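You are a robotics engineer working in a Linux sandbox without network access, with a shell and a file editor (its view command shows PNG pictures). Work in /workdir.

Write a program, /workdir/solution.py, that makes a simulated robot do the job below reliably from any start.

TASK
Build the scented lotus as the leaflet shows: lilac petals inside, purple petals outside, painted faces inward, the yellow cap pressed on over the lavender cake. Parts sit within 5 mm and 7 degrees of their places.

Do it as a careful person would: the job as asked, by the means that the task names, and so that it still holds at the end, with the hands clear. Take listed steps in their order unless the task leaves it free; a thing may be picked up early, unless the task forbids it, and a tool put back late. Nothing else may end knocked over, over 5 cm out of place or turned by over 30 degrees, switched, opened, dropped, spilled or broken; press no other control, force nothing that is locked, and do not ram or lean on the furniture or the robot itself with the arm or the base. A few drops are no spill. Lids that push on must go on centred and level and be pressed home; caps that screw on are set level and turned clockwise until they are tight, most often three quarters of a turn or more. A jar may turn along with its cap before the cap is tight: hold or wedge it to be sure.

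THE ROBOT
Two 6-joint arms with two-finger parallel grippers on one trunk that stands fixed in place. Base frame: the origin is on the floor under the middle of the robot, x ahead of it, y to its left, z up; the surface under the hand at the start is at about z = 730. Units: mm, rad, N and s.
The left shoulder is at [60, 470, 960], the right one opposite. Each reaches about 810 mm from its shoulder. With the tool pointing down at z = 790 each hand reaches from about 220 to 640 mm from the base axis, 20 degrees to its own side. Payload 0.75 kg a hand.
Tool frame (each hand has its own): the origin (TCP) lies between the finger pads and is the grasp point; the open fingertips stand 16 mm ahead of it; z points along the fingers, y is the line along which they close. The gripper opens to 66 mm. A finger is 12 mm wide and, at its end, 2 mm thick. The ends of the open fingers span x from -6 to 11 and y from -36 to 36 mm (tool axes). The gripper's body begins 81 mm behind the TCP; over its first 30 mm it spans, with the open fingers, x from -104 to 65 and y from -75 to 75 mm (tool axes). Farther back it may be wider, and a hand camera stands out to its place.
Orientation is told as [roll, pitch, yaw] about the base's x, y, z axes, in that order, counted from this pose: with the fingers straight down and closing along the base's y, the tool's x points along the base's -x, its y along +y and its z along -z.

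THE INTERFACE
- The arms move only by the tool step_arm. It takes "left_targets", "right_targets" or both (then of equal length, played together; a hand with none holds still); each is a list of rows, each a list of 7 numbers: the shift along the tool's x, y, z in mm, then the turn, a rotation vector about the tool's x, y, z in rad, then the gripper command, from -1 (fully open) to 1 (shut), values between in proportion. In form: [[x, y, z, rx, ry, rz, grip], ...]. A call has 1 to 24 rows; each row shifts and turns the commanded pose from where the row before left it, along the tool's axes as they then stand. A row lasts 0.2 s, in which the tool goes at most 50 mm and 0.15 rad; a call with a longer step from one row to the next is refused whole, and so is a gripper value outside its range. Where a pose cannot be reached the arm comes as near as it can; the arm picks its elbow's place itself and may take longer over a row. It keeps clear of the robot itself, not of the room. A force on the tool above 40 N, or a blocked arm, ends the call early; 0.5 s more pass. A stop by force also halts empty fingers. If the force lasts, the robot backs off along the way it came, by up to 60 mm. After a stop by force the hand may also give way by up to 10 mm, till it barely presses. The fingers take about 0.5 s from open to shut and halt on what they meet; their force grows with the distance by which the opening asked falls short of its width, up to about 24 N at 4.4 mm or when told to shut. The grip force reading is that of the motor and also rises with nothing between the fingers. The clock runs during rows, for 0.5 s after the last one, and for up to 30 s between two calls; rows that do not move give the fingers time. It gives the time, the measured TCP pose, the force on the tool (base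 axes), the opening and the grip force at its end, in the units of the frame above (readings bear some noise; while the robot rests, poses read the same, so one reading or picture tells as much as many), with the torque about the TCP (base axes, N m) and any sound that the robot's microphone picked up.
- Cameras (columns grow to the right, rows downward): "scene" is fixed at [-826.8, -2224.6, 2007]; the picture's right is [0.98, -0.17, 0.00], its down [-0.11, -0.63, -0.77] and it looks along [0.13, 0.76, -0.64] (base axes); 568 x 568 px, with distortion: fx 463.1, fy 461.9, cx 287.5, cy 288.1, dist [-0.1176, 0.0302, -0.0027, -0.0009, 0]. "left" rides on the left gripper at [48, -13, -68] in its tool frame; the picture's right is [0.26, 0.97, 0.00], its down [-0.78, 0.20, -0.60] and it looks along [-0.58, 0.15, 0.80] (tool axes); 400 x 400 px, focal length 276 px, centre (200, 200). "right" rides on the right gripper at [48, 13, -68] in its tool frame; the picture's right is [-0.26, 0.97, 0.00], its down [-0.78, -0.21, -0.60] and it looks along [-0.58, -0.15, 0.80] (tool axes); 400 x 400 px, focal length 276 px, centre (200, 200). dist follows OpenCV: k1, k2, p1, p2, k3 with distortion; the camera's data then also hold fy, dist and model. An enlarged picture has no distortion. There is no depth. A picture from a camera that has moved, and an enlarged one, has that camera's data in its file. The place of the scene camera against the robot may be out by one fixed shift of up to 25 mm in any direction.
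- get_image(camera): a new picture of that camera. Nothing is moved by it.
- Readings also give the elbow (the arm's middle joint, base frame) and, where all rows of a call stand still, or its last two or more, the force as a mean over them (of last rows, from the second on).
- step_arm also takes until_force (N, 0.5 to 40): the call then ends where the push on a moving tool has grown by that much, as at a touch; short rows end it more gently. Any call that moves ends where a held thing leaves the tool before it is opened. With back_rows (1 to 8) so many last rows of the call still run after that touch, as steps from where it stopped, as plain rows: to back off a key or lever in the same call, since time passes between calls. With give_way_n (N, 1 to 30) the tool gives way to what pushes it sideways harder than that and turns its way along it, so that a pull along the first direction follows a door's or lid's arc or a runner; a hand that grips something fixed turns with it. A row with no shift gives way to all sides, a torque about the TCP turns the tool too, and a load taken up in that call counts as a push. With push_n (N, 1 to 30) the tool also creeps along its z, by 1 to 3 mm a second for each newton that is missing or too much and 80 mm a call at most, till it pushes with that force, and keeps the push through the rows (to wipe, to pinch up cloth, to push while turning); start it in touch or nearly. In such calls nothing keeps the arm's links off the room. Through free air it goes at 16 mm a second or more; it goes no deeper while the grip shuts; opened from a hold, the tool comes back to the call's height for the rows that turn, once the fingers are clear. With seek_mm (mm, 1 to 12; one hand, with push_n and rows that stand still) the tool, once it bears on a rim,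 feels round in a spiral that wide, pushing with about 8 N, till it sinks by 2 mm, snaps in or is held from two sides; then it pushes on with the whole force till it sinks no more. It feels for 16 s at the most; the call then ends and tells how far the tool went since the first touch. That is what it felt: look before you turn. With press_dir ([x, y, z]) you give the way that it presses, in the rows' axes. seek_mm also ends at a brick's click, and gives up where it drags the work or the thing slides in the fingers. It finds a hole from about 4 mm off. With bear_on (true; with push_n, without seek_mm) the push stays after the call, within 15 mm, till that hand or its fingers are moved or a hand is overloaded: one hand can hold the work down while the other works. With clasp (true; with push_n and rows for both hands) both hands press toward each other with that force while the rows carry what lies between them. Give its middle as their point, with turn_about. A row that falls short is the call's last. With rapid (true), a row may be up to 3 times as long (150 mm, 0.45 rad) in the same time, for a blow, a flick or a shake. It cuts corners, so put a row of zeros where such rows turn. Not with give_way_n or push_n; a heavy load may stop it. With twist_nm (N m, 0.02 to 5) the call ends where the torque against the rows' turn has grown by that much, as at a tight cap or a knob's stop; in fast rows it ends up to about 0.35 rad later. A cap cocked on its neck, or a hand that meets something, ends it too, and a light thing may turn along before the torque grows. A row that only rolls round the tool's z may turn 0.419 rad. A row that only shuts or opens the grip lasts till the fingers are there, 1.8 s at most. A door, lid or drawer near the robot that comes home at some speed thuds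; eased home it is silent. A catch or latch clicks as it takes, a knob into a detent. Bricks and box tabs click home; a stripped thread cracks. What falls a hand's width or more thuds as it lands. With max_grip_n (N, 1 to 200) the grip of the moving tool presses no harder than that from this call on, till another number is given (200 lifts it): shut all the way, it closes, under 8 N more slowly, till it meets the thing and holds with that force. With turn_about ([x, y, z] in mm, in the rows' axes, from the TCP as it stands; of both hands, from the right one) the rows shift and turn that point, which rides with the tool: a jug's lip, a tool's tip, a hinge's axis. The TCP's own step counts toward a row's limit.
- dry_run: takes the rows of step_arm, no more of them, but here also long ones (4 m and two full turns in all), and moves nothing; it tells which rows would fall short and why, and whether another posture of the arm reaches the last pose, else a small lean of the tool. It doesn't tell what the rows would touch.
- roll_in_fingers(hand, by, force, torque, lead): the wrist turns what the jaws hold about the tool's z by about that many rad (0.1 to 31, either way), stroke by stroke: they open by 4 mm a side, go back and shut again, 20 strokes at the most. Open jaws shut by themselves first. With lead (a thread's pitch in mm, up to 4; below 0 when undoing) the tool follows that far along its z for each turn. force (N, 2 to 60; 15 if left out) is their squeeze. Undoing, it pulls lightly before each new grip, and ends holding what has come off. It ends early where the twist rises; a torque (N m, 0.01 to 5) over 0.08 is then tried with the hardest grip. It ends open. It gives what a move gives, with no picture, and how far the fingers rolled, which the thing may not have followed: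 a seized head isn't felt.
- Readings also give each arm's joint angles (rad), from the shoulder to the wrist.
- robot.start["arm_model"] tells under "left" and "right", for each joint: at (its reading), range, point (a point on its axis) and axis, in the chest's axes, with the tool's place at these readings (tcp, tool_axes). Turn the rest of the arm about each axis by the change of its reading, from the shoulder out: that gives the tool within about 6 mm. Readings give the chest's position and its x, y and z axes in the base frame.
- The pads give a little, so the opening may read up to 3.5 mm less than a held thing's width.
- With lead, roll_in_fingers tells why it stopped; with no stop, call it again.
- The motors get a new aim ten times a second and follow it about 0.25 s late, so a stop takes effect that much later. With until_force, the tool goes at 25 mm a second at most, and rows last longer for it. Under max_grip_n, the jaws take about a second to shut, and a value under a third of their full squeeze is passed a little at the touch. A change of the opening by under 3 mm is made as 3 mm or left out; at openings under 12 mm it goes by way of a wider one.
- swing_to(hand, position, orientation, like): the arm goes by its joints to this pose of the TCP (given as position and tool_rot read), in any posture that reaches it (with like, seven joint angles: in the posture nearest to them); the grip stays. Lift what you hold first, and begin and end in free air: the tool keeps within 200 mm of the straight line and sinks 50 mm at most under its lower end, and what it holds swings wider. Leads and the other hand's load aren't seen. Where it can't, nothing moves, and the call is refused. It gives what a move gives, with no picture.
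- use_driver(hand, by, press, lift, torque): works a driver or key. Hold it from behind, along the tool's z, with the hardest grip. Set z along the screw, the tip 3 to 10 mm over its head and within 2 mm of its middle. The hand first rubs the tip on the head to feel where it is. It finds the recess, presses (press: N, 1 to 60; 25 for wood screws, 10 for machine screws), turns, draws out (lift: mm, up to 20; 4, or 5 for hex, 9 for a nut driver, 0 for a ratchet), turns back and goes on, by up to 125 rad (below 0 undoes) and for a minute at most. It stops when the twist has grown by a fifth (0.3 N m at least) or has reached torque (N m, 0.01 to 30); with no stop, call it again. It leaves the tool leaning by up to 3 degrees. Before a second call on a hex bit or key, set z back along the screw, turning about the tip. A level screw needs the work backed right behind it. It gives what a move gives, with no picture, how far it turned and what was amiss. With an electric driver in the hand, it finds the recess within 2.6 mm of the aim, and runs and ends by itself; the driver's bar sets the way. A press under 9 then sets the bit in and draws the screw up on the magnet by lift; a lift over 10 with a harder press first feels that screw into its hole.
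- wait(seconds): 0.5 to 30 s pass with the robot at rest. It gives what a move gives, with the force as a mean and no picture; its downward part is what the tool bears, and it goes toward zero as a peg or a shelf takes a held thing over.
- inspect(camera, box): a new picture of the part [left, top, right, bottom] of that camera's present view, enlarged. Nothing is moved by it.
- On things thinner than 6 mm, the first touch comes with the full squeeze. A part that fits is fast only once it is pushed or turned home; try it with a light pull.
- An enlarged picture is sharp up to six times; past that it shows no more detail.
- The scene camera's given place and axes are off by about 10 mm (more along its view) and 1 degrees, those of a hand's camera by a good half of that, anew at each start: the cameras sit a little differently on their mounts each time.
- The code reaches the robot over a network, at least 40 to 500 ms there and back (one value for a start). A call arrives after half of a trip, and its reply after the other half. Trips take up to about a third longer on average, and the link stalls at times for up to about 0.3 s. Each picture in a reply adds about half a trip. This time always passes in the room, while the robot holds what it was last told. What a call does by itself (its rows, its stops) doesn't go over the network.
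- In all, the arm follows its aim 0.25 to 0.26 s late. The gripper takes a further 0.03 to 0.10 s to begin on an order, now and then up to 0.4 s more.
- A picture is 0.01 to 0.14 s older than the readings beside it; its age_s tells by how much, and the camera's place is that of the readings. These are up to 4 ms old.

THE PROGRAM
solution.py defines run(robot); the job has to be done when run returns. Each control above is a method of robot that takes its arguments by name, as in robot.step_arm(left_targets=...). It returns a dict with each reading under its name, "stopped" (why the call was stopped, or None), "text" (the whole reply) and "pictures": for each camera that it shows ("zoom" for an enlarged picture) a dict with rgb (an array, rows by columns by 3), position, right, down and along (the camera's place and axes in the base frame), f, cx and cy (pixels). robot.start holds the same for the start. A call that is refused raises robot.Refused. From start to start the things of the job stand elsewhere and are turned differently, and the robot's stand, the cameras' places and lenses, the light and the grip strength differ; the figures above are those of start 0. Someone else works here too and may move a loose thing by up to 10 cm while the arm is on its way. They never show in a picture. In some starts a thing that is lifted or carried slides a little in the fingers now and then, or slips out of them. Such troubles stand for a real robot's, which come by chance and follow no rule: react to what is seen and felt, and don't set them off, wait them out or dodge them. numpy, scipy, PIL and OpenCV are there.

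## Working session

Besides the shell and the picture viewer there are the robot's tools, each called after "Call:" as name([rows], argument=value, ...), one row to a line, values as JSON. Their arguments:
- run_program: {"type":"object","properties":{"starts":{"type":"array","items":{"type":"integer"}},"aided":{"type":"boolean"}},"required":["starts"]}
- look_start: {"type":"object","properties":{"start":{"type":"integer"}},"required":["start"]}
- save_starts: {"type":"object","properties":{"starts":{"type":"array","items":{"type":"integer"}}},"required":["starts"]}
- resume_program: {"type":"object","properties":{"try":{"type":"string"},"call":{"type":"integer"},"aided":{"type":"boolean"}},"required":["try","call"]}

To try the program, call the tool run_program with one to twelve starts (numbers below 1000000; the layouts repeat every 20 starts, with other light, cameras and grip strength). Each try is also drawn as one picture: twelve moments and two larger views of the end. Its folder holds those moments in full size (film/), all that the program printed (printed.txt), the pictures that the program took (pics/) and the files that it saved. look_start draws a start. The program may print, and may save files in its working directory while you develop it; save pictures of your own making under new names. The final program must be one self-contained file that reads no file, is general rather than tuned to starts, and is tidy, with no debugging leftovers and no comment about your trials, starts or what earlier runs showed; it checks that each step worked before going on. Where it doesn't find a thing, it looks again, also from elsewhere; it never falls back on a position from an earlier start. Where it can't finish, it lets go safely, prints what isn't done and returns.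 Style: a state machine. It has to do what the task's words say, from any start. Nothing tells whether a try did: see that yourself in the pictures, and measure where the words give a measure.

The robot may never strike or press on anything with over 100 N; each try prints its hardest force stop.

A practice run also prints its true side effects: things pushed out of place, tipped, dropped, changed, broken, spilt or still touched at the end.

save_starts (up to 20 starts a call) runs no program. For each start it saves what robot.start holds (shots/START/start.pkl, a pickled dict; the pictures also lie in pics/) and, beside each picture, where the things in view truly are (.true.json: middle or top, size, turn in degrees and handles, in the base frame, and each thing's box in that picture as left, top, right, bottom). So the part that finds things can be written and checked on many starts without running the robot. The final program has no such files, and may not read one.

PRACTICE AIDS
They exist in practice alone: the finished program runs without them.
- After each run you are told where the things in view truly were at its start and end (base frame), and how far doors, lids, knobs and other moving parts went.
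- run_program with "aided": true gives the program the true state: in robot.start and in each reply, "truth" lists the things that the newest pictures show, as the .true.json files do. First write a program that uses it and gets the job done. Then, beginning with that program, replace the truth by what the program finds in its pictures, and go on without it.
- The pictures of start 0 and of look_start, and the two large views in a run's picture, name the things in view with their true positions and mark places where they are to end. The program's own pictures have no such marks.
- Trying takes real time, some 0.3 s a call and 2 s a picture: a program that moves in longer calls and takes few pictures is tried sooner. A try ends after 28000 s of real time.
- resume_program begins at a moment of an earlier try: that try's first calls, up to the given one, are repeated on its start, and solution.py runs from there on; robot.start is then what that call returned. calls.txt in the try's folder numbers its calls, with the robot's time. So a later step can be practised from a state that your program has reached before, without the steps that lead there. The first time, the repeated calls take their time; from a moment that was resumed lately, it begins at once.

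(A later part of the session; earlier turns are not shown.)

Call:
run_program(starts=[0,6,5])

```text
start 0: the program ran to its end; ended at 802 s after 410 calls; force stops 0; side effects: lotus outer3 is still touched; picture: runs/018_start0/film.png
truly, at the start (base frame, mm): scent cup middle [455.0, 189.0, 752.0], turned 164.0 degrees; lavender cake middle [514.0, 219.0, 754.0], turned 73.0 degrees; lilac petal middle [308.0, 255.0, 810.0], turned -90.0 degrees; lilac petal middle [368.0, 292.0, 810.0], turned -90.0 degrees; lilac petal middle [428.0, 329.0, 810.0], turned -90.0 degrees; lilac petal middle [488.0, 366.0, 810.0], turned -90.0 degrees; lilac petal middle [548.0, 403.0, 810.0], turned -90.0 degrees; purple petal middle [301.0, -195.0, 825.0], turned -90.0 degrees; purple petal middle [361.0, -232.0, 825.0], turned -90.0 degrees; purple petal middle [421.0, -269.0, 825.0], turned -90.0 degrees; purple petal middle [481.0, -306.0, 825.0], turned -90.0 degrees; purple petal middle [541.0, -343.0, 825.0], turned -90.0 degrees; flower heart cap middle [329.0, -321.0, 754.0], turned -47.0 degrees; lotus base middle [465.0, 30.0, 764.0], turned -90.0 degrees; grey craft board middle [430.0, 30.0, 744.0], turned -90.0 degrees
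truly, at the end (base frame, mm): scent cup middle [466.0, 25.0, 776.0], turned 42.0 degrees; lilac petal middle [483.0, 77.0, 833.0], turned -18.0 degrees; lilac petal middle [421.0, 57.0, 833.0], turned 54.0 degrees; lilac petal middle [422.0, -7.0, 833.0], turned 126.0 degrees; lilac petal middle [482.0, -27.0, 833.0], turned -162.0 degrees; lilac petal middle [520.0, 26.0, 833.0], turned -90.0 degrees; purple petal middle [431.0, 133.0, 835.0], turned 18.0 degrees; purple petal middle [557.0, 92.0, 835.0], turned -54.0 degrees; purple petal middle [558.0, -42.0, 835.0], turned -126.0 degrees; purple petal middle [469.0, -326.0, 826.0], turned -90.0 degrees; purple petal middle [529.0, -344.0, 825.0], turned -91.0 degrees; flower heart cap middle [466.0, 25.0, 798.0], turned -177.0 degrees; lotus base middle [466.0, 25.0, 764.0], turned -162.0 degrees; grey craft board middle [426.0, 30.0, 744.0], turned -91.0 degrees; teal painting shirt middle [522.0, -729.0, 762.0], its own corners (two of the hem, then the upper outer ends) [[601.0, -724.0, 731.0], [529.0, -733.0, 731.0], [473.0, -631.0, 731.0], [577.0, -806.0, 731.0]], the middle of its top edge [438.0, -707.0, 735.0], 20% lying open; scented lotus leaflet middle [731.0, 67.0, 863.0], turned -87.0 degrees
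Setback: the purple petal is not between the fingers
last: 410 grip 0.00 19.50 built 11

start 6: the program ran to its end; ended at 545 s after 298 calls; force stops 1, the hardest at 48 N; side effects: none; picture: runs/018_start6/film.png
truly, at the start (base frame, mm): scent cup middle [518.0, 260.0, 752.0], turned -35.0 degrees; lavender cake middle [654.0, 215.0, 754.0], turned -48.0 degrees; lilac petal middle [408.0, 255.0, 810.0], turned -90.0 degrees; lilac petal middle [468.0, 292.0, 810.0], turned -90.0 degrees; lilac petal middle [528.0, 329.0, 810.0], turned -90.0 degrees; lilac petal middle [588.0, 366.0, 810.0], turned -90.0 degrees; lilac petal middle [648.0, 403.0, 810.0], turned -90.0 degrees; purple petal middle [401.0, -195.0, 825.0], turned -90.0 degrees; purple petal middle [461.0, -232.0, 825.0], turned -90.0 degrees; purple petal middle [521.0, -269.0, 825.0], turned -90.0 degrees; purple petal middle [581.0, -306.0, 825.0], turned -90.0 degrees; purple petal middle [641.0, -343.0, 825.0], turned -90.0 degrees; flower heart cap middle [562.0, 186.0, 754.0], turned -30.0 degrees; grey craft board middle [530.0, 30.0, 744.0], turned -90.0 degrees; lotus base middle [565.0, 30.0, 764.0], turned -90.0 degrees
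truly, at the end (base frame, mm): scent cup middle [563.0, 43.0, 776.0], turned -149.0 degrees; lilac petal middle [519.0, 9.0, 833.0], turned 127.0 degrees; lilac petal middle [581.0, -10.0, 833.0], turned -161.0 degrees; lilac petal middle [617.0, 43.0, 833.0], turned -89.0 degrees; lilac petal middle [579.0, 95.0, 833.0], turned -17.0 degrees; lilac petal middle [518.0, 73.0, 833.0], turned 55.0 degrees; purple petal middle [399.0, -193.0, 825.0], turned -90.0 degrees; purple petal middle [455.0, -232.0, 825.0], turned -89.0 degrees; purple petal middle [516.0, -268.0, 825.0], turned -89.0 degrees; purple petal middle [577.0, -304.0, 825.0], turned -89.0 degrees; purple petal middle [637.0, -340.0, 825.0], turned -89.0 degrees; flower heart cap middle [563.0, 43.0, 798.0], turned 84.0 degrees; grey craft board middle [524.0, 31.0, 744.0], turned -89.0 degrees; lotus base middle [563.0, 42.0, 764.0], turned -17.0 degrees
Setback: the right arm was stopped: stopped in row 8 (right hand): the force on the tool passed its limit at 48 N (the readings are from after the stop); the commanded pose is now the measured one
last: 296 == take purple petal t=542 built 8

start 5: the program ran to its end; ended at 996 s after 420 calls; force stops 0; side effects: none; picture: runs/018_start5/film.png
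truly, at the start (base frame, mm): scent cup middle [596.0, 365.0, 752.0], turned 36.0 degrees; lavender cake middle [446.0, 266.0, 754.0], turned 36.0 degrees; lilac petal middle [308.0, 305.0, 810.0], turned -90.0 degrees; lilac petal middle [368.0, 342.0, 810.0], turned -90.0 degrees; lilac petal middle [428.0, 379.0, 810.0], turned -90.0 degrees; lilac petal middle [488.0, 416.0, 810.0], turned -90.0 degrees; lilac petal middle [548.0, 453.0, 810.0], turned -90.0 degrees; purple petal middle [301.0, -145.0, 825.0], turned -90.0 degrees; purple petal middle [361.0, -182.0, 825.0], turned -90.0 degrees; purple petal middle [421.0, -219.0, 825.0], turned -90.0 degrees; purple petal middle [481.0, -256.0, 825.0], turned -90.0 degrees; purple petal middle [541.0, -293.0, 825.0], turned -90.0 degrees; flower heart cap middle [382.0, -109.0, 754.0], turned 110.0 degrees; lotus base middle [465.0, 80.0, 764.0], turned -90.0 degrees; grey craft board middle [430.0, 80.0, 744.0], turned -90.0 degrees; scented lotus leaflet middle [756.0, 14.0, 863.0], turned -88.0 degrees
truly, at the end (base frame, mm): scent cup middle [455.0, 78.0, 776.0], turned -82.0 degrees; lilac petal middle [471.0, 130.0, 833.0], turned -18.0 degrees; lilac petal middle [411.0, 110.0, 833.0], turned 54.0 degrees; lilac petal middle [410.0, 46.0, 833.0], turned 126.0 degrees; lilac petal middle [472.0, 26.0, 833.0], turned -162.0 degrees; lilac petal middle [509.0, 77.0, 833.0], turned -90.0 degrees; purple petal middle [420.0, 186.0, 835.0], turned 18.0 degrees; purple petal middle [547.0, 144.0, 835.0], turned -54.0 degrees; purple petal middle [546.0, 10.0, 835.0], turned -126.0 degrees; purple petal middle [419.0, -30.0, 835.0], turned 162.0 degrees; purple petal middle [538.0, -293.0, 825.0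], turned -90.0 degrees; flower heart cap middle [455.0, 78.0, 798.0], turned -93.0 degrees; grey craft board middle [431.0, 80.0, 744.0], turned -90.0 degrees; lotus base middle [455.0, 78.0, 764.0], turned -162.0 degrees; scented lotus leaflet middle [756.0, 14.0, 863.0], turned -88.0 degrees
Setback: the right arm cannot reach along its line
last: 420 base right 0.72 332 [ 2.6  4.2  0.5  0.4 -0.1  0.1] built 12
```

```bash
cd /workdir; grep -v "==" runs/018_start0/trace.txt | grep -v "held\|^[0-9]* base [lr]" | cut -c1-130 | sed -n 8,400p | head -230
```

```text
38 round lavender cake 0.91 0.71 [519.  216.4 738. ]
38 round yellow cap 0.76 0.74 [ 328.8 -321.   738.5]
38 parts (sce [459. 187. 739.] 0) (lav [519. 216. 738.] 0) (yel [ 329. -321.  738.] 0) (lil [555. 402. 741.] 2) (lil [436. 329. 74
38 grasp left [ 0.2  0.  -1. ] 340.03 290.02 0.63
42 loose 0.83 263 [-0.1  0.1 -1.9  0.3  0.5 -0. ]
47 grip 41.00 13.80
51 offset [-3.  -0.5 25.2] [ 0.6 -1.8  0.1]
52 lower 3.60 0.00 [0.1 0.2 1.9] [ 0.6 -1.7  2.2] 41.00 None
53 lower -2 0 [ 0.5  0.1 -0.2] [-4.1  3.9  4.2] 41.00 None
54 lower -2 4 [ 0.8 -0.6 -2. ] [ 0.3 -0.2 10.2] 41.00 None
60 placed 0.81 458 [ 0.1  0.1 -0.9  2.3  1.3  0. ]
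60 grasp left [ 0.2  0.  -1. ] 330.02 320.02 0.11
64 loose 0.77 153 [-0.8 -0.9  0.3  0.1  0.2  0. ]
67 grip 30.20 2.20
71 offset [-0.2  2.7 33.1] [-0.6 -0.1 -0.3]
72 lower 13.00 0.00 [ 0.2  0.2 12.4] [-0.2 -0.4  3.6] 30.20 None
73 lower -0.50 0 [ 1.  -0.8  0.3] [ 2.5 -4.3  4.6] 30.20 None
79 placed 0.75 222 [-1.9  0.3  6.6 -2.6 -2.6 -0. ]
79 grasp right [ 0.3  0.  -0.9] 120.01 60.00 1.59
85 loose 0.81 116 [ 1.1  0.1  0.1  0.5  0.2 -0. ]
88 grip 45.70 18.70
93 offset [ 0.2  0.2 22.1] [-0.4  0.7 -0.2]
94 lower 0 0.00 [ 0.3  0.2 -0.3] [ 0.5 -0.6  4.3] 45.00 None
95 lower -2 0 [ 0.1 -0.1 -1.6] [-3.6 -3.8  5.1] 45.00 None
96 lower -2 4 [ 0.8 -0.2 -0.3] [4.5 5.5 0.4] 45.00 None
97 lower -2 8 [ 1.4 -0.9 -3.3] [-4.8 -5.6 11.5] 45.00 snap
103 placed 0.83 224 [ 0.2  0.7  0.4  1.1 -0.5 -0. ]
103 grasp left [ 0.   0.1 -1. ] 0.00 0.00 0.36
108 loose 0.81 84 [ 1.4 -3.5 -0.1  0.1  0.4 -1.1]
110 grip 3.20 23.90
115 offset [-0.2 -2.  34.9] [ 1.1 -0.7  0.4]
116 lower 13.00 0.00 [-0.6  0.4 12.5] [ 9.5 -1.1  3. ] 2.90 None
117 lower -2 0 [0.3 0.5 0.3] [ 1.2 -1.   7.1] 2.90 None
118 lower -2 4 [-1.7  0.9 -0.2] [ 7.7 -0.7  9.4] 2.90 None
119 lower -2 8 [-2.4  1.  -0.3] [ 8.2 -2.  13.1] 2.90 None
125 placed 0.87 90 [-0.3  0.   0.3 -1.3  2.9 -0.6]
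125 stroke right [ 0.1  0.2 -1. ] [-0.3 -0.9 -0.2] 2.49
136 leg 29.90 [-1.5  3.8 -0.8  0.6 -0.   0.3] [9.8, 11.7, -1.3] [-0.1, 0.04, 0.02]
137 leg 30.20 [ 2.2 -3.2 -0.9 -0.4 -0.3  1.2] [-3.7, -10.3, 0.6] [0.24, -0.04, 0.37]
138 leg 30.20 [-0.7 -3.4 -2.1 -0.8 -0.1  0.9] [-5.7, -15.6, 2.2] [0.26, 0.06, 0.36]
139 leg 29.90 [-14.7   7.   -1.3   0.2   1.1   1. ] [-14.9, -14.8, 3.1] [0.27, -0.09, 0.08]
142 base now [-14.3   7.    0.    0.    0.  -70.6]
142 grasp left [ 0.   0.1 -1. ] 0.00 0.00 0.72
147 loose 0.84 92 [-0.4  0.1 -0.1 -0.7  1.2 -0.5]
149 grip 2.90 24.10
154 offset [ 0.4 -1.3 36.4] [ 1.  -0.6  0.4]
155 lower 13.00 0.00 [-0.2  0.6 14.6] [ 6.9 -2.4  3.3] 2.90 None
156 lower -2 0 [-0.1  0.7 -0.6] [ 5.1 -0.3  3.2] 2.90 None
157 lower -2 4 [ 0.1  0.7 -2.5] [ 1.7 -0.1  8. ] 2.90 None
158 lower -2 8 [-0.6  0.6 -2.6] [ 0.1 -0.  10.1] 2.90 None
164 placed 0.87 92 [-0.2  0.1 -0.5 -2.3  2.8 -0.6]
164 stroke right [-0.2  0.1 -1. ] [ 0.8 -0.6 -0.2] 2.52
173 leg 29.90 [-1.2  4.4 -0.2  0.5 -0.1  0.2] [8.3, 12.3, -6.8] [0.07, 0.01, 0.06]
174 leg 29.90 [ 1.3 -3.2 -0.5 -0.7 -0.1  1.1] [-5.0, -11.0, 1.3] [0.51, 0.11, 0.35]
175 leg 30.20 [-4.3 -1.1 -0.8 -0.6  0.1  1.5] [-6.9, -14.3, 1.5] [0.46, -0.02, 0.41]
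176 leg 29.90 [-15.5   6.1  -0.7   0.1   1.1   1.4] [-14.9, -15.4, 2.1] [0.35, -0.17, 0.14]
179 base now [ -16.8    6.2    0.    -0.    -0.  -142.8]
179 grasp left [ 0.   0.1 -1. ] 0.00 0.00 0.84
184 loose 0.74 92 [-0.2  0.5  0.1 -0.9  1.6  3.9]
186 grip 3.60 24.20
191 offset [ 1.4 -0.1 33.5] [ 4.7 -3.2  0.6]
194 offset [-0.3 -0.3 34.5] [-0.4  0.2  0.4]
195 lower 13.00 0.00 [ 0.8 -0.5 12. ] [-1.5  1.4  2.3] 2.90 None
196 lower -2 0 [-4.1 -0.1  3.6] [ 6.7 -1.2 10.7] 3.20 None
197 lower -2 4 [-3.2  0.2  3.9] [ 3.2 -2.3 17.7] 3.20 None
198 lower -2 8 [-2.2  0.6  3.4] [ 9.1 -2.7 17.6] 2.90 None
204 placed 0.87 84 [ 0.7  0.1 -4.3 -0.5  2.4 -1.2]
204 stroke right [-0.2 -0.1 -1. ] [ 0.8  0.6 -0.2] 2.52
213 leg 29.90 [-1.3  3.4  0.2  0.6 -0.3  0.4] [5.8, 10.6, -9.2] [0.28, -0.12, 0.04]
214 leg 30.20 [ 2.5 -1.8  0.1 -0.3 -0.4  0.9] [-4.9, -10.8, 1.0] [0.24, 0.02, 0.29]
215 leg 30.20 [-2.  -1.5 -1.2 -0.6 -0.2  1.2] [-6.5, -15.1, 2.3] [0.25, 0.02, 0.32]
216 leg 29.90 [-17.    7.3  -1.1   0.3   1.2   0.7] [-16.9, -16.0, 4.1] [0.2, -0.14, -0.05]
219 base now [-17.7   6.5   0.    0.    0.  144.5]
219 grasp left [ 0.   0.1 -1. ] 0.00 0.00 0.67
224 loose 0.65 151 [ 3.4 -4.4  0.2 -0.  -0.3 -2.4]
226 grip 4.00 24.20
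231 offset [ 1.2  4.9 37.5] [ 2.1 -1.3  0.4]
232 lower 13.00 0.00 [-0.4  0.7 13.9] [ 8.3 -2.   2.3] 2.90 None
233 lower -2 0 [-1.3 -0.2 -0.8] [ 6.7 -1.6  5.8] 2.90 None
234 lower -2 4 [-0.8 -0.3 -0.8] [ 1.4 -1.4  7.4] 2.90 None
235 lower -2 8 [-0.5 -0.4 -0.8] [ 5.8 -2.8 10.7] 2.90 None
241 placed 0.86 88 [-0.3  0.1 -0.2 -2.1  3.  -0.6]
241 stroke right [ 0.1 -0.4 -0.9] [-0.3  0.9 -0.4] 2.94
250 leg 29.90 [-1.7  2.3 -1.2  0.3 -0.1  0.1] [8.4, 11.5, -6.5] [-0.22, 0.19, 0.05]
251 leg 30.20 [ 0.8 -3.  -1.7 -0.5 -0.2  0.4] [-2.8, -9.7, 1.2] [0.26, 0.1, 0.28]
252 leg 30.20 [-1.5 -3.5 -1.6 -0.8  0.2  0.5] [-5.4, -16.0, 3.2] [0.2, -0.02, 0.38]
253 leg 29.90 [-16.2   5.6  -2.2   0.1   1.1   0.5] [-15.5, -15.6, 4.4] [0.2, -0.13, 0.06]
256 base now [-16.    7.    0.    0.    0.   72.5]
256 grasp left [ 0.   0.1 -1. ] 0.00 0.00 0.39
261 loose 0.63 155 [-1.7 -0.7  0.   1.6  0.5 -5.6]
263 grip 3.20 24.20
268 offset [ 1.7 -0.4 35.1] [-0.1 -0.   0.7]
269 lower 13.00 0.00 [-1.6  0.1 14.5] [ 4.9 -0.1  4.8] 2.90 None
270 lower -2 0 [-2.   1.2 -1.2] [2.2 0.  3.6] 2.90 None
271 lower -2 4 [ 0.3  0.5 -3.2] [-4.7  1.3 10.7] 2.90 None
272 lower -2 8 [-0.   0.6 -2.2] [-4.5  3.1 -4.6] 2.90 None
278 placed 0.86 100 [-0.7  0.   1.1 -2.   3.2 -0.1]
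278 grasp right [ 0.  -0.1 -1. ] 0.00 0.00 1.29
284 loose 0.76 189 [ 3.9  0.2 -1.1 -1.  -3.  10.9]
287 grip 2.90 23.90
293 offset [-2.2  0.2 37.7] [-0.3 -0.6 -0.4]
294 lower 13.00 0.00 [ 0.2 -0.1 14. ] [ 5.2 -4.4  4.8] 2.90 None
295 lower -2 0 [-5.1  1.9  4.8] [ 7.3 -4.7 15.1] 3.20 None
296 lower -2 4 [-5.7  3.6  3.7] [ 7.9 -3.  15.7] 3.20 None
297 lower -2 8 [-0.6  3.3  2.6] [-0.1  3.  13.7] 2.90 None
303 placed 0.85 100 [-0.8  0.2  1.2 -1.5  2.9  0.1]
303 stroke right [ 0.1 -0.4 -0.9] [-0.3  0.9 -0.4] 2.80
311 leg 29.90 [12.3 -4.6 -0.4 -0.2 -0.6 -1. ] [11.4, 12.7, -4.7] [-0.09, 0.19, -0.11]
312 leg 30.20 [-4.1  1.5 -1.   0.   0.5 -1. ] [2.6, 10.1, -5.0] [-0.34, -0.06, -0.28]
313 leg 30.20 [-2.9  2.   0.5  0.3  0.5 -0.3] [-11.1, -6.1, 4.8] [-0.04, -0.23, -0.2]
314 leg 29.90 [ 2.2 -7.5  0.4 -0.9  0.3  0.1] [-12.4, -17.6, 6.5] [0.09, -0.36, -0.16]
317 base now [  1.3  -7.    0.    0.    0.  144.1]
317 grasp right [ 0.  -0.2 -1. ] 0.00 0.00 2.05
322 loose 0.78 188 [-1.6 -2.1 -0.7  0.  -1.7 -0.8]
326 grip 2.90 23.90
332 offset [-1.5 -0.3 36.4] [-1.7 -2.4  4.3]
335 offset [ 0.5 -1.3 34.8] [-0.3 -0.8 -1.3]
336 lower 13.00 0.00 [-1.3 -0.4 14.6] [ 6.3 -5.2  7. ] 2.90 None
337 lower -2 0 [-4.7  3.2  5.1] [ 7.6 -6.5 18.5] 3.20 None
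338 lower -2 4 [-3.   4.9  3.7] [ 6.6 -3.7 18.1] 3.20 None
339 lower -2 8 [-3.6  4.7  2.4] [ 7.2 -2.9 18.7] 3.20 None
345 placed 0.78 117 [-1.1 -0.1  1.5  1.3  2.2  1.5]
345 stroke right [-0.3 -0.2 -0.9] [ 0.8  0.5 -0.4] 2.89
353 leg 29.90 [ 9.1 -3.8  0.4 -0.1 -0.6 -0.9] [10.8, 11.8, -6.3] [-0.07, 0.2, -0.16]
354 leg 30.20 [-3.2  1.5  0.5  0.5  0.5 -1. ] [2.7, 9.0, -5.2] [-0.3, -0.06, -0.38]
355 leg 30.20 [-2.9  1.7  1.5  0.4  0.5 -0.6] [-9.5, -6.6, 4.2] [-0.04, -0.18, -0.27]
356 leg 29.90 [ 1.5 -6.5  0.1 -0.7  0.1 -0.1] [-11.6, -17.7, 6.1] [0.11, -0.32, -0.16]
359 base now [   0.5   -6.8    0.    -0.    -0.  -144.1]
359 grasp right [ 0.  -0.2 -1. ] 0.00 0.00 1.85
364 loose 0.60 106 [ -0.   -3.2  -0.    0.9   1.2 -10.2]
366 grip 4.30 23.60
372 offset [ 0.3  8.7 34.7] [2.4 4.3 2.2]
375 offset [ 0.5 -0.6 35.8] [-0.5 -0.7 -0.9]
376 lower 13.00 0.00 [-1.  -0.5 13.1] [ 4.4 -3.7  4.5] 2.90 None
377 lower -2 0 [-1.  -0.2 -0.3] [ 6.3 -6.1 10.1] 2.90 None
378 lower -2 4 [-1.  -0.2 -0.7] [ 5.8 -7.9 15. ] 2.90 None
379 lower -2 8 [-1.9  0.  -0.2] [ 4.  -4.6 15.3] 2.90 None
385 placed 0.83 98 [ 0.1 -0.1 -0.3  2.1  2.9  1.1]
385 stroke right [-0.3  0.2 -0.9] [ 0.8 -0.5 -0.4] 2.89
393 leg 29.90 [ 9.2 -3.9  0.7  0.1 -0.6 -1. ] [10.0, 11.0, -6.9] [-0.01, 0.15, -0.1]
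394 leg 30.20 [-2.   2.8  1.4  0.7  0.1 -0.5] [0.9, 5.4, -6.2] [-0.12, -0.36, -0.23]
395 leg 30.20 [-3.1  2.5  0.7  0.1  0.7 -0.9] [-9.5, -5.3, 2.5] [0.04, -0.48, -0.46]
396 leg 29.90 [ 3.4 -5.9  1.  -0.7  0.1 -0.1] [-11.9, -18.5, 7.9] [0.19, -0.13, -0.03]
399 base now [  1.2  -5.4   0.    0.    0.  -71.9]
399 grasp right [ 0.  -0.2 -1. ] 0.00 0.00 2.16
404 loose 0.51 181 [-1.1  1.7 -0.5 -0.8  2.2 -2.2]
410 grip 0.00 19.50
```

```bash
cd /workdir && ls && ls src tmp runs | head -150 && wc -l src/* && cat build.sh
```

```text
build.sh
dev
pics
runs
shots
solution.py
src
start0
tmp
runs:
002_start1
003_start0
004_start0
005_start0
006_start0
006_start1
006_start26
007_start0
008_start0
009_start1
009_start14
009_start15
009_start17
010_start15
011_start1
012_start1
012_start6
013_start0
013_start1
013_start6
014_start0
014_start6
015_start0
015_start6
016_start0
017_start0
018_start0
018_start5
018_start6

src:
a_geo.py
b_vis.py
c_parts.py
d_rig.py
e_arm.py
f_cell.py
g_find.py
h_plan.py
i_sense.py
j_job.py
x_dbg.py

tmp:
V.pkl
ba.py
cal.py
d1.py
d2.py
fing.py
fing2.py
fing3.py
fit.pkl
fit.py
fit2.pkl
fit2.py
fr.py
lib.py
m.png
m2.png
mont.py
o1.py
o_left.png
o_right.png
paint.py
pet.py
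plan1.py
plan2.py
plan3.py
r1.py
r2.py
s1.py
s2.py
s3.py
s4.py
s5.py
s6.py
t.py
v0.png
v1.png
v10.png
v2.png
v3.png
v4.png
v5.png
v6.png
v7.png
v8.png
v9.png
  153 src/a_geo.py
  169 src/b_vis.py
  178 src/c_parts.py
   90 src/d_rig.py
  278 src/e_arm.py
  137 src/f_cell.py
   99 src/g_find.py
  167 src/h_plan.py
   89 src/i_sense.py
  335 src/j_job.py
   65 src/x_dbg.py
 1760 total
#!/bin/bash
# usage: build.sh [python lines appended]
cd /workdir; cat src/[a-x]_*.py > solution.py; for l in "$@"; do echo "$l" >> solution.py; done; python3 -c "import ast;ast.parse(open('solution.py').read())"; wc -l solution.py
```

```bash
cd /workdir && cat src/a_geo.py src/b_vis.py src/c_parts.py
```

```text
from dataclasses import dataclass
from itertools import product

import cv2
import numpy as np
from scipy.spatial.transform import Rotation

# ---------------------------------------------------------------- geometry

X, Y, Z = np.eye(3)
rad = np.radians


def unit(v):
    return v / (np.linalg.norm(v, axis=-1, keepdims=True) + 1e-12)


def wrap(angle, period=2 * np.pi):
    return (angle + period / 2) % period - period / 2


def heading(v):
    return np.arctan2(v[1], v[0])


def direction(azimuth, elevation=0.0):
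    flat = np.cos(elevation)
    return np.array([flat * np.cos(azimuth), flat * np.sin(azimuth), np.sin(elevation)])


def rotation(vector):
    return cv2.Rodrigues(np.asarray(vector, float))[0]


def rotation_vector(R):
    return Rotation.from_matrix(R).as_rotvec()


def frame(R=np.eye(3), p=(0, 0, 0)):
    T = np.eye(4)
    T[:3, :3], T[:3, 3] = R, p
    return T


def shift(x, y, z):
    return frame(p=(x, y, z))


def turn(axis, angle):
    return frame(rotation(axis * angle))


def inverse(T):
    return frame(T[:3, :3].T, -T[:3, :3].T @ T[:3, 3])


def apply(T, points):
    return points @ T[:3, :3].T + T[:3, 3]


def gap(A, B):
    """Shift and turn (outer axes) that take pose A to pose B."""
    return np.r_[B[:3, 3] - A[:3, 3], rotation_vector(B[:3, :3] @ A[:3, :3].T)]


def nudge(T, step):
    return frame(rotation(step[3:]) @ T[:3, :3], T[:3, 3] + step[:3])


def lifted(T, height):
    return shift(0, 0, height) @ T


def about(pivot, vector):
    """A turn by this rotation vector about a point."""
    R = rotation(vector)
    return frame(R, pivot - R @ pivot)


def swing(a, b):
    """The shortest rotation vector that takes direction a to direction b."""
    normal = np.cross(a, b)
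    return unit(normal) * np.arctan2(np.linalg.norm(normal), a @ b)


def skew(v):
    return np.array([[0, -v[2], v[1]], [v[2], 0, -v[0]], [-v[1], v[0], 0]])


def nearest_rotation(columns):
    u, _, v = np.linalg.svd(np.array(columns, float).T)
    return u @ v


# -------------------------------------------------------------- kinematics

HANDS = ("left", "right")
SIDE = {"left": -1, "right": 1}
SHOULDER = {"left": np.array([60, 470, 960.0]), "right": np.array([60, -470, 960.0])}
UPPER_ARM, UPPER_BEND, FOREARM, HAND_LENGTH = 305.85, 0.196, 300.0, 199.7
JOINT_MIN = np.array([-2.95, -1.7, 0.36, -2.4, 0.22, -2.98])
JOINT_MAX = np.array([2.95, 1.17, 2.9, 2.4, 2.12, 2.98])
STIFFNESS = np.array([140, 260, 260, 100, 200, 50]) * 1000.0
DOWN = turn(Y, np.pi)
MOUNT = {
    "left": frame(nearest_rotation([[.26, .97, 0], [-.78, .2, -.6], [-.58, .15, .8]]), [48, -13, -68]),
    "right": frame(nearest_rotation([[-.26, .97, 0], [-.78, -.21, -.6], [-.58, -.15, .8]]), [48, 13, -68]),
}


def chain(hand, q):
    """Tool pose, joint axes and a point on each axis."""
    s = SIDE[hand]
    waist = rotation(Z * s * q[0])
    fore = waist @ rotation(Y * (q[1] + q[2]))
    rolled = fore @ rotation(Z * s * q[3])
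    pitched = rolled @ rotation(Y * q[4])
    elbow = SHOULDER[hand] + UPPER_ARM * direction(s * q[0], np.pi / 2 - q[1] - UPPER_BEND)
    wrist = elbow + FOREARM * fore[:, 2]
    tool = frame(pitched @ rotation(Z * s * q[5]), wrist + HAND_LENGTH * pitched[:, 2])
    axes = np.array([s * Z, waist[:, 1], waist[:, 1], s * fore[:, 2], rolled[:, 1], s * pitched[:, 2]])
    return tool, axes, np.array([SHOULDER[hand], SHOULDER[hand], elbow, wrist, wrist, wrist])


def forward(hand, q):
    return chain(hand, q)[0]


def jacobian(hand, q, point):
    _, axes, origins = chain(hand, q)
    return np.vstack([np.cross(axes, point - origins).T, axes.T])


def backward(hand, T):
    """Joint angles for a tool pose, elbow up and wrist pitched down; None if it is too far."""
    s = SIDE[hand]
    wrist = T[:3, 3] - HAND_LENGTH * T[:3, 2] - SHOULDER[hand]
    c = (wrist @ wrist - UPPER_ARM ** 2 - FOREARM ** 2) / (2 * UPPER_ARM * FOREARM)
    if abs(c) > 1:
        return None
    bend, azimuth = np.arccos(c), heading(wrist)
    lean = np.arctan2(np.hypot(*wrist[:2]), wrist[2]) - np.arctan2(FOREARM * np.sin(bend), UPPER_ARM + FOREARM * c)
    M = (rotation(Z * azimuth) @ rotation(Y * (lean + bend))).T @ T[:3, :3]
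    return np.array([s * azimuth, lean - UPPER_BEND, bend + UPPER_BEND, s * heading(M[:, 2]),
                     np.arccos(np.clip(M[2, 2], -1, 1)), s * np.arctan2(M[2, 1], -M[2, 0])])


def hand_moment(hand, q):
    """Per joint: the lever of the hand's weight, in hand lengths."""
    tool, axes, _ = chain(hand, q)
    return axes @ np.cross(tool[:3, 2], -Z)


# ------------------------------------------------------------------ vision

class View:
    """A picture with the estimated pose of its camera and a mask of the hand's own fingers."""

    def __init__(self, picture, pose, tone=None):
        self.rgb = picture["rgb"].astype(np.float32)
        self.pose, self.tone = pose, tone
        self.f = picture["f"]
        self.centre = np.array([picture["cx"], picture["cy"]]) - 0.5
        r, g, b = np.moveaxis(self.rgb, 2, 0)
        channels = np.dstack([0.3 * r + 0.5 * g + 0.2 * b, 0.7 * (g - 0.5 * (r + b)), 0.4 * (r - b)])
        self.channels = cv2.GaussianBlur(channels, (0, 0), 0.8)
        self.free = np.ones(r.shape, np.uint8)

    @property
    def eye(self):
        return self.pose[:3, 3]

    def project(self, points):
        local = (points - self.eye) @ self.pose[:3, :3]
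        return local[..., :2] / np.maximum(local[..., 2:], 1.0) * self.f + self.centre

    def rays(self, pixels):
        flat = (pixels - self.centre) / self.f
        return unit(np.concatenate([flat, np.ones_like(flat[..., :1])], -1) @ self.pose[:3, :3].T)

    def hit_level(self, pixels, height):
        rays = self.rays(pixels)
        return self.eye + rays * (height - self.eye[2]) / np.minimum(rays[..., 2:], -1e-3)

    def cover(self, corners, margin=3):
        """Marks the convex body with these corners as hiding what lies behind it."""
        hull = cv2.convexHull(np.clip(self.project(corners), -2e4, 2e4).astype(np.int32))
        cv2.fillConvexPoly(self.free, hull, 0)
        cv2.polylines(self.free, [hull], True, 0, 2 * margin)

    def shows(self, points):
        return sample(self.free.astype(np.float32), self.project(points), cv2.BORDER_CONSTANT) > 0.99


def sample(image, pixels, border=cv2.BORDER_REPLICATE):
    flat = np.clip(pixels, -1e4, 1e4).astype(np.float32).reshape(-1, 2)
    count = len(flat)
    grid = np.resize(flat, (count // 1024 + 1, 1024, 2))
    values = cv2.remap(image, grid, None, cv2.INTER_LINEAR, borderMode=border)
    return values.reshape(-1, *image.shape[2:])[:count].reshape(pixels.shape[:-1] + image.shape[2:])


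# A model's edges are rows of: point, tangent, the direction of the brighter side (or zeros),
# the normals of the two faces that meet there, and the kind of edge.
RIDGE, CREASE, SUNKEN = 0, 1, 2
NONE = np.zeros(3)


def segment(a, b, count, normals=(NONE, NONE), kind=RIDGE, bright=NONE, trim=0.8):
    length = np.linalg.norm(b - a)
    along = (b - a) / length
    points = a + np.outer(trim + (np.arange(count) + 0.5) / count * (length - 2 * trim), along)
    return np.hstack([points, np.tile(np.r_[along, bright, normals[0], normals[1], kind], (count, 1))])


def circle(radius, height, first, second, kind=RIDGE, bright=(0, 0), count=48):
    """An edge round the z axis; its normals are given as (outward, upward)."""
    out = np.array([direction(a) for a in (np.arange(count) + 0.5) * 2 * np.pi / count])
    parts = [r * out + z * Z for r, z in ((radius, height), bright, first, second)]
    return np.hstack([parts[0], np.cross(Z, out), *parts[1:], np.full((count, 1), kind)])


def moved(T, edges):
    vectors = (edges[:, :15].reshape(-1, 5, 3) @ T[:3, :3].T).reshape(-1, 15)
    vectors[:, :3] += T[:3, 3]
    return np.hstack([vectors, edges[:, 15:]])


def facing(edges, eye):
    sight = unit(eye - edges[:, :3])
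    first, second = (edges[:, 9:12] * sight).sum(1), (edges[:, 12:15] * sight).sum(1)
    return edges[np.where(edges[:, 15] == CREASE, np.minimum(first, second), np.maximum(first, second)) > 0.06]


def behind_box(points, eye, pose, low, high, skip=0.3):
    """Which points the box hides from the eye."""
    back = inverse(pose)
    start = apply(back, points)
    way = apply(back, eye) - start
    length = np.linalg.norm(way, axis=1)
    way = way / length[:, None] + 1e-9
    a, b = (low - start) / way, (high - start) / way
    enter, leave = np.minimum(a, b).max(1), np.maximum(a, b).min(1)
    return (enter < leave) & (leave > skip) & (enter < length)


def behind_cylinder(points, eye, radius, low, high):
    """Which points a cylinder round the z axis hides from the eye."""
    way = eye - points
    limits = np.clip((np.array([low, high]) - points[:, 2:]) / (way[:, 2:] + 1e-9), 0, 1)
    nearest = np.clip(-(points * way)[:, :2].sum(1) / ((way[:, :2] ** 2).sum(1) + 1e-9), limits.min(1), limits.max(1))
    return (np.linalg.norm((points + nearest[:, None] * way)[:, :2], axis=1) < radius) & (np.ptp(limits, axis=1) > 0)


def image_normals(view, edges):
    """Pixels of the edge points, their tangents and normals, and which way along the normal is brighter."""
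    pixels = view.project(edges[:, :3])
    tangents = (view.project(edges[:, :3] + 0.3 * edges[:, 3:6]) - pixels) / 0.3
    normals = unit(tangents)[:, ::-1] * [-1, 1]
    side = ((view.project(edges[:, :3] + 0.3 * edges[:, 6:9]) - pixels) * normals).sum(1)
    return pixels, tangents, normals, np.sign(side.round(6))


def search_edges(view, edges, reach):
    """For each edge point the five strongest steps in the picture along its normal: offsets and strengths."""
    pixels, tangents, normals, side = image_normals(view, edges)
    stride = unit(tangents) * np.clip(0.5 * np.linalg.norm(tangents, axis=1, keepdims=True), 0.7, 3)
    across = np.arange(-reach - 2, reach + 3)[None, :, None] * normals[:, None]
    profile = sum(sample(view.channels, (pixels + k * stride)[:, None] + across) for k in (-1.5, -0.5, 0.5, 1.5)) / 4
    slope = (profile[:, 2:] - profile[:, :-2]) / 2
    strength = np.linalg.norm(slope, axis=2) * np.where(side[:, None] * slope[..., 0] < 0, 0.4, 1)
    before, here, after = strength[:, :-2], strength[:, 1:-1], strength[:, 2:]
    peak = (here > before) & (here >= after)
    offsets = np.arange(-reach, reach + 1) + peak * 0.5 * (before - after) / np.minimum(before - 2 * here + after, -1e-6)
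    best = np.argsort(-here * peak, 1)[:, :5]
    return normals, np.take_along_axis(offsets, best, 1), np.take_along_axis(here * peak, best, 1)


class Fit:
    """The pose at which a model's edges lie on those of the pictures, coarse to fine.

    'info' is the inverse covariance that the pictures give, 'match' the share of edge points found."""

    def __init__(self, views, model, guess, spread, scales, hidden=None, contrast=2.0):
        self.pose, self.info, self.match, self.count = guess, np.zeros((6, 6)), 0.0, 0
        prior = np.linalg.inv(spread) if np.ndim(spread) == 2 else np.diag(np.asarray(spread, float) ** -2)
        for scale in scales:
            groups = [self._gather(view, model, scale, hidden) for view in views]
            groups = [g for g in groups if g]
            if not groups:
                self.match = 0.0
                return
            step, pull = np.zeros(6), prior @ gap(self.pose, guess)
            for _ in range(5):
                self.info, push, found = np.zeros((6, 6)), pull.copy(), []
                for rows, offsets, strengths, sigma in groups:
                    trust = strengths ** 2 / (strengths ** 2 + contrast ** 2)
                    votes = trust * np.exp(-0.5 * ((offsets - (rows @ step)[:, None]) / sigma) ** 2)
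                    total = votes.sum(1)
                    weight = total / (total + 0.15) * np.sqrt(trust.max(1))
                    self.info += rows.T @ (rows * weight[:, None]) / (4 * sigma ** 2)
                    push += rows.T @ (weight * (votes * offsets).sum(1) / (total + 1e-12)) / (4 * sigma ** 2)
                    found.append(weight)
                step = np.linalg.solve(self.info + prior, push)
            self.pose = nudge(self.pose, step)
            self.match, self.count = np.concatenate(found).mean(), sum(map(len, found))

    def _gather(self, view, model, scale, hidden):
        edges = moved(self.pose, model.edges(apply(inverse(self.pose), view.eye)))
        usable = view.shows(edges[:, :3]) & (np.linalg.norm(np.cross(edges[:, 3:6], unit(edges[:, :3] - view.eye)), axis=1) > 0.15)
        if hidden:
            usable &= ~hidden(edges[:, :3], view.eye)
        edges = edges[usable]
        if len(edges) < 8:
            return None
        local = apply(inverse(view.pose), edges[:, :3])
        sigma = max(scale * view.f / np.median(local[:, 2]), 0.7)
        normals, offsets, strengths = search_edges(view, edges, int(2.5 * sigma + 2))
        slide = np.c_[normals, -(normals * local[:, :2]).sum(1) / local[:, 2]] * view.f / local[:, 2:] @ view.pose[:3, :3].T
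        return np.c_[slide, np.cross(edges[:, :3] - self.pose[:3, 3], slide)], offsets, strengths, sigma


# ------------------------------------------------- shapes of hand and parts

OUT, IN, UP = (1, 0), (-1, 0), (0, 1)


class Fingers:
    """The fingers at a given opening, in the tool frame."""

    def __init__(self, opening):
        self.opening = opening

    def corners(self, side, back):
        """The cross-section of one finger so far behind its tip."""
        return np.array([[x, side * (self.opening / 2 + y), 16 - back]
                         for x in (-1.52 - 0.35 * back, 8.37 + 0.19 * back) for y in (0.093 * back, 1.56 + 0.45 * back)])

    def edges(self, eye):
        rows = []
        for side in (1, -1):
            tip, root = self.corners(side, 0), self.corners(side, 34)
            rows += [segment(tip[3], root[3], 20, bright=side * Y + Z), segment(tip[0], root[0], 16, bright=-side * Y),
                     segment(tip[0], tip[2], 6, bright=Z), segment(tip[2], tip[3], 2, bright=Z, trim=0.4)]
        return np.vstack(rows)

    def boxes(self, hand):
        """Boxes that enclose fingers, rail, body, bracket, camera and wrist: low and high corners."""
        y = MOUNT[hand][1, 3]
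        boxes = [([-32, -75, -102], [25, 75, -76]), ([-40, -38, -175], [35, 38, -95]),
                 ([-111, -24, -140], [-35, 24, -90]), ([30, y - 15, -100], [66, y + 15, -56]),
                 ([-35, -42, -232], [35, 42, -175])]
        for side in (1, -1):
            for near, far in ((0, 4), (4, 9), (9, 15), (15, 22), (22, 32), (32, 45), (45, 60), (60, 92)):
                corners = np.vstack([self.corners(side, near), self.corners(side, min(far, 64))])
                bulge = 10 * X * (far > 50)
                boxes.append((np.r_[corners.min(0)[:2], 16 - far] - bulge / 2, corners.max(0) + bulge))
        return np.array(boxes, float)


class Base:
    """The lotus base: origin in the middle of its underside, x towards an inner socket."""

    RADIUS, FLOOR, RING_TOP = 92.0, 24.7, 34.6
    HALF_SOCKET = np.array([5.87, 14.89])

    def __init__(self):
        self.sockets = [turn(Z, rad(36 * k)) @ (shift(76.95, 0, 46.42) @ turn(Y, rad(32)) if k % 2 else
                                                shift(41.81, 0, 49.0) @ turn(Y, rad(12))) for k in range(10)]
        bevel, mouth = (0.7, 0.7), (-0.8, 0.6)
        self.all_edges = np.vstack([moved(s, self._socket_edges(s)) for s in self.sockets] + [
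            circle(25.28, self.RING_TOP, UP, OUT, bright=IN), circle(23.27, self.RING_TOP, UP, mouth, bright=OUT),
            circle(21.29, self.RING_TOP - 2.14, mouth, mouth, bright=OUT), circle(25.54, self.FLOOR, OUT, UP, CREASE, OUT),
            circle(self.RADIUS, 4.5, OUT, OUT, count=140), circle(self.RADIUS, 19.34, OUT, bevel, count=140),
            circle(88.18, self.FLOOR, UP, bevel, count=140)])
        block = np.array([[x, y, z] for x in (-6, 6) for y in (-15, -5, 5, 15) for z in (0, -10, -20)])
        self.socket_points = [apply(s, block) for s in self.sockets]
        self.disc_points = np.vstack([circle(r, z, UP, UP, count=int(r * 0.6))[:, :3] for r, z in (
            (92, 8), (90, 22), (78, self.FLOOR), (66, self.FLOOR), (54, self.FLOOR), (24, self.RING_TOP))])

    def _socket_edges(self, socket):
        def down_to_floor(point):
            return point - Z * (apply(socket, point)[2] - self.FLOOR) / socket[2, 2]

        rows = []
        for out in (X, -X, Y, -Y):
            along, count = np.cross(Z, out), 8 if out[0] else 3
            chamfer = 0.47 * Z - 0.88 * out

            def side(half, z):
                return [np.r_[((out + k * along)[:2] * half), z] for k in (-1, 1)]

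            wall = side(self.HALF_SOCKET, -4)
            feet = [down_to_floor(p) for p in wall]
            rows += [segment(*side([5.52, 14.44], 0), count, (Z, out), bright=-out, trim=1.8),
                     segment(*side([3.79, 12.81], 0), count, (Z, chamfer), bright=out),
                     segment(*side([2.31, 11.25], -2.05), count, (chamfer, chamfer), SUNKEN, out),
                     segment(*feet, count, (out, socket[2, :3]), CREASE)]
            if out[0]:
                rows += [segment(wall[0], feet[0], 7, (out, -along)), segment(wall[1], feet[1], 7, (out, along))]
        return np.vstack(rows)

    def hides(self, points, eye, skip=0.3):
        half = self.HALF_SOCKET - 0.3
        return np.any([behind_box(points, eye, s, np.r_[-half, -45], np.r_[half, -0.3], skip) for s in self.sockets], 0)

    def covers(self, points, eye):
        return self.hides(points, eye, 0.0) | behind_cylinder(points, eye, 25.3, 0, self.RING_TOP)

    def edges(self, eye):
        edges = facing(self.all_edges, eye)
        return edges[~self.hides(edges[:, :3], eye, np.where(edges[:, 15] == SUNKEN, 6.0, 0.3))]


class Petal:
    """A flat petal: origin at the end of its foot, z along it, the painted face towards -x."""

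    FOOT, HALF_THICK = 24.0, 2.0

    def __init__(self, name, length, half_widths):
        self.name, self.length = name, length
        self.heights = np.r_[0, 1.2, np.linspace(self.FOOT, length, len(half_widths))]
        self.widths = np.r_[9.8, 11, half_widths]
        side = np.c_[0 * self.widths, self.widths, self.heights]
        ring = np.vstack([side, side[::-1] * [1, -1, 1], side[:1]])
        rows = []
        for a, b in zip(ring, ring[1:]):
            out, size = unit(np.cross(b - a, X)), np.linalg.norm(b - a)
            if size > 3:
                count = int(size / (1.2 if max(a[2], b[2]) <= self.FOOT else 3))
                rows += [segment(a + face, b + face, count, (unit(face), out), trim=0.3) for face in (2 * X, -2 * X)]
        rows += [segment(p - 2 * X, p + 2 * X, 6, (Y * np.sign(p[1]), -Z), trim=0.5) for p in ring[[1, -3]]]
        self.all_edges = np.vstack(rows)
        self.points = np.array([[0, k * self.half_width(z), z] for z in np.linspace(0, length, 16) for k in (-1, -0.5, 0, 0.5, 1)])

    def half_width(self, z):
        return np.interp(z, self.heights, self.widths, -9, -9)

    def hides(self, points, eye, margin=0.0):
        way = eye - points
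        across = np.where(np.abs(way[:, :1]) < 1e-6, 1e-6, way[:, :1])
        limits = np.clip((np.array([-1, 1]) * (self.HALF_THICK + margin) - points[:, :1]) / across, 0, 1)
        probes = points + np.linspace(limits[:, :1], limits[:, 1:], 9) * way
        return (np.abs(probes[..., 1]) < self.half_width(probes[..., 2]) + margin).any(0) & (np.ptp(limits, axis=1) > 0)

    def covers(self, points, eye):
        return self.hides(points, eye, 1.0)

    def edges(self, eye):
        sight = unit(eye - self.all_edges[:, :3])
        edges = self.all_edges[np.maximum((self.all_edges[:, 9:12] * sight).sum(1), (self.all_edges[:, 12:15] * sight).sum(1)) > 0.01]
        return edges[~self.hides(edges[:, :3], eye, -0.25)]


class Round:
    """An upright round part: origin in the middle of its underside. The wall is given as (radius, height)."""

    def __init__(self, name, wall, rims):
        self.name, self.rims = name, np.vstack(rims)
        wall = np.array(wall, float)
        self.radius, self.length = wall.max(0)
        normals = unit(np.gradient(wall, axis=0))[:, ::-1] * [1, -1]
        out = circle(1, 0, NONE[:2], NONE[:2], count=48)[:, :3]
        self.skin = np.concatenate([m[:, :1, None] * out + m[:, 1:, None] * Z for m in (wall, normals)], 2)
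        self.points = self.skin[np.linspace(0, len(wall) - 1, 3).astype(int), ::4, :3].reshape(-1, 3)

    def covers(self, points, eye):
        return behind_cylinder(points, eye, self.radius + 0.7, -0.7, self.length + 0.7)

    def edges(self, eye):
        front = (self.skin[..., 3:] * (eye - self.skin[..., :3])).sum(2, keepdims=True)
        field = np.concatenate([self.skin, front], 2)
        contour = []
        for a, b in ((field, np.roll(field, 1, 1)), (field[1:], field[:-1])):
            crossing = a[..., 6] * b[..., 6] < 0
            a, b = a[crossing], b[crossing]
            contour.append(a + (b - a) * a[:, 6:] / (a[:, 6:] - b[:, 6:]))
        contour = np.vstack(contour)
        tangents = unit(np.cross(contour[:, 3:6], eye - contour[:, :3]))
        return np.vstack([facing(self.rims, eye), np.c_[contour[:, :3], tangents, np.zeros((len(contour), 10))]])


def straight_wall(radius, top):
    return [(radius, z) for z in np.arange(1, top, 1.5)] + [(radius, top)]


BASE = Base()
CUP = Round("scent cup", straight_wall(21, 19.5) + [(20, 21), (20, 24.5), (19.3, 26)], [
    circle(17.05, 26, UP, UP, bright=OUT, count=60), circle(19.3, 26, UP, OUT, bright=IN, count=60),
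    circle(21, 19.8, UP, OUT, bright=IN, count=60), circle(21, 0.8, OUT, OUT)])
CAKE = Round("lavender cake", straight_wall(15, 28) + [(13.6, 30)], [
    circle(13.6, 30, UP, UP), circle(15, 28, OUT, OUT), circle(15, 1.8, OUT, OUT, count=60)])
CAP = Round("yellow cap", straight_wall(23.5, 17) + [(23.5 * np.cos(a) ** 1.1, 18 + 12 * np.sin(a) ** 1.1) for a in np.linspace(0, 1.45, 14)], [
    circle(23.5, 0.5, OUT, OUT, count=80), circle(23.5, 18, OUT, OUT, bright=UP, count=60)])
LILAC = Petal("lilac petal", 134.0, [11, 13, 15.4, 17.5, 19.6, 20.4, 20.7, 19.9, 18.2, 15.5, 11.3, 6.8, 0.8])
PURPLE = Petal("purple petal", 164.0, [11, 15.6, 20, 23, 24.8, 26.1, 26.1, 24.9, 22.4, 18.8, 14, 8.5, 0.8])



HOLDER_FLOOR = 4.0
```

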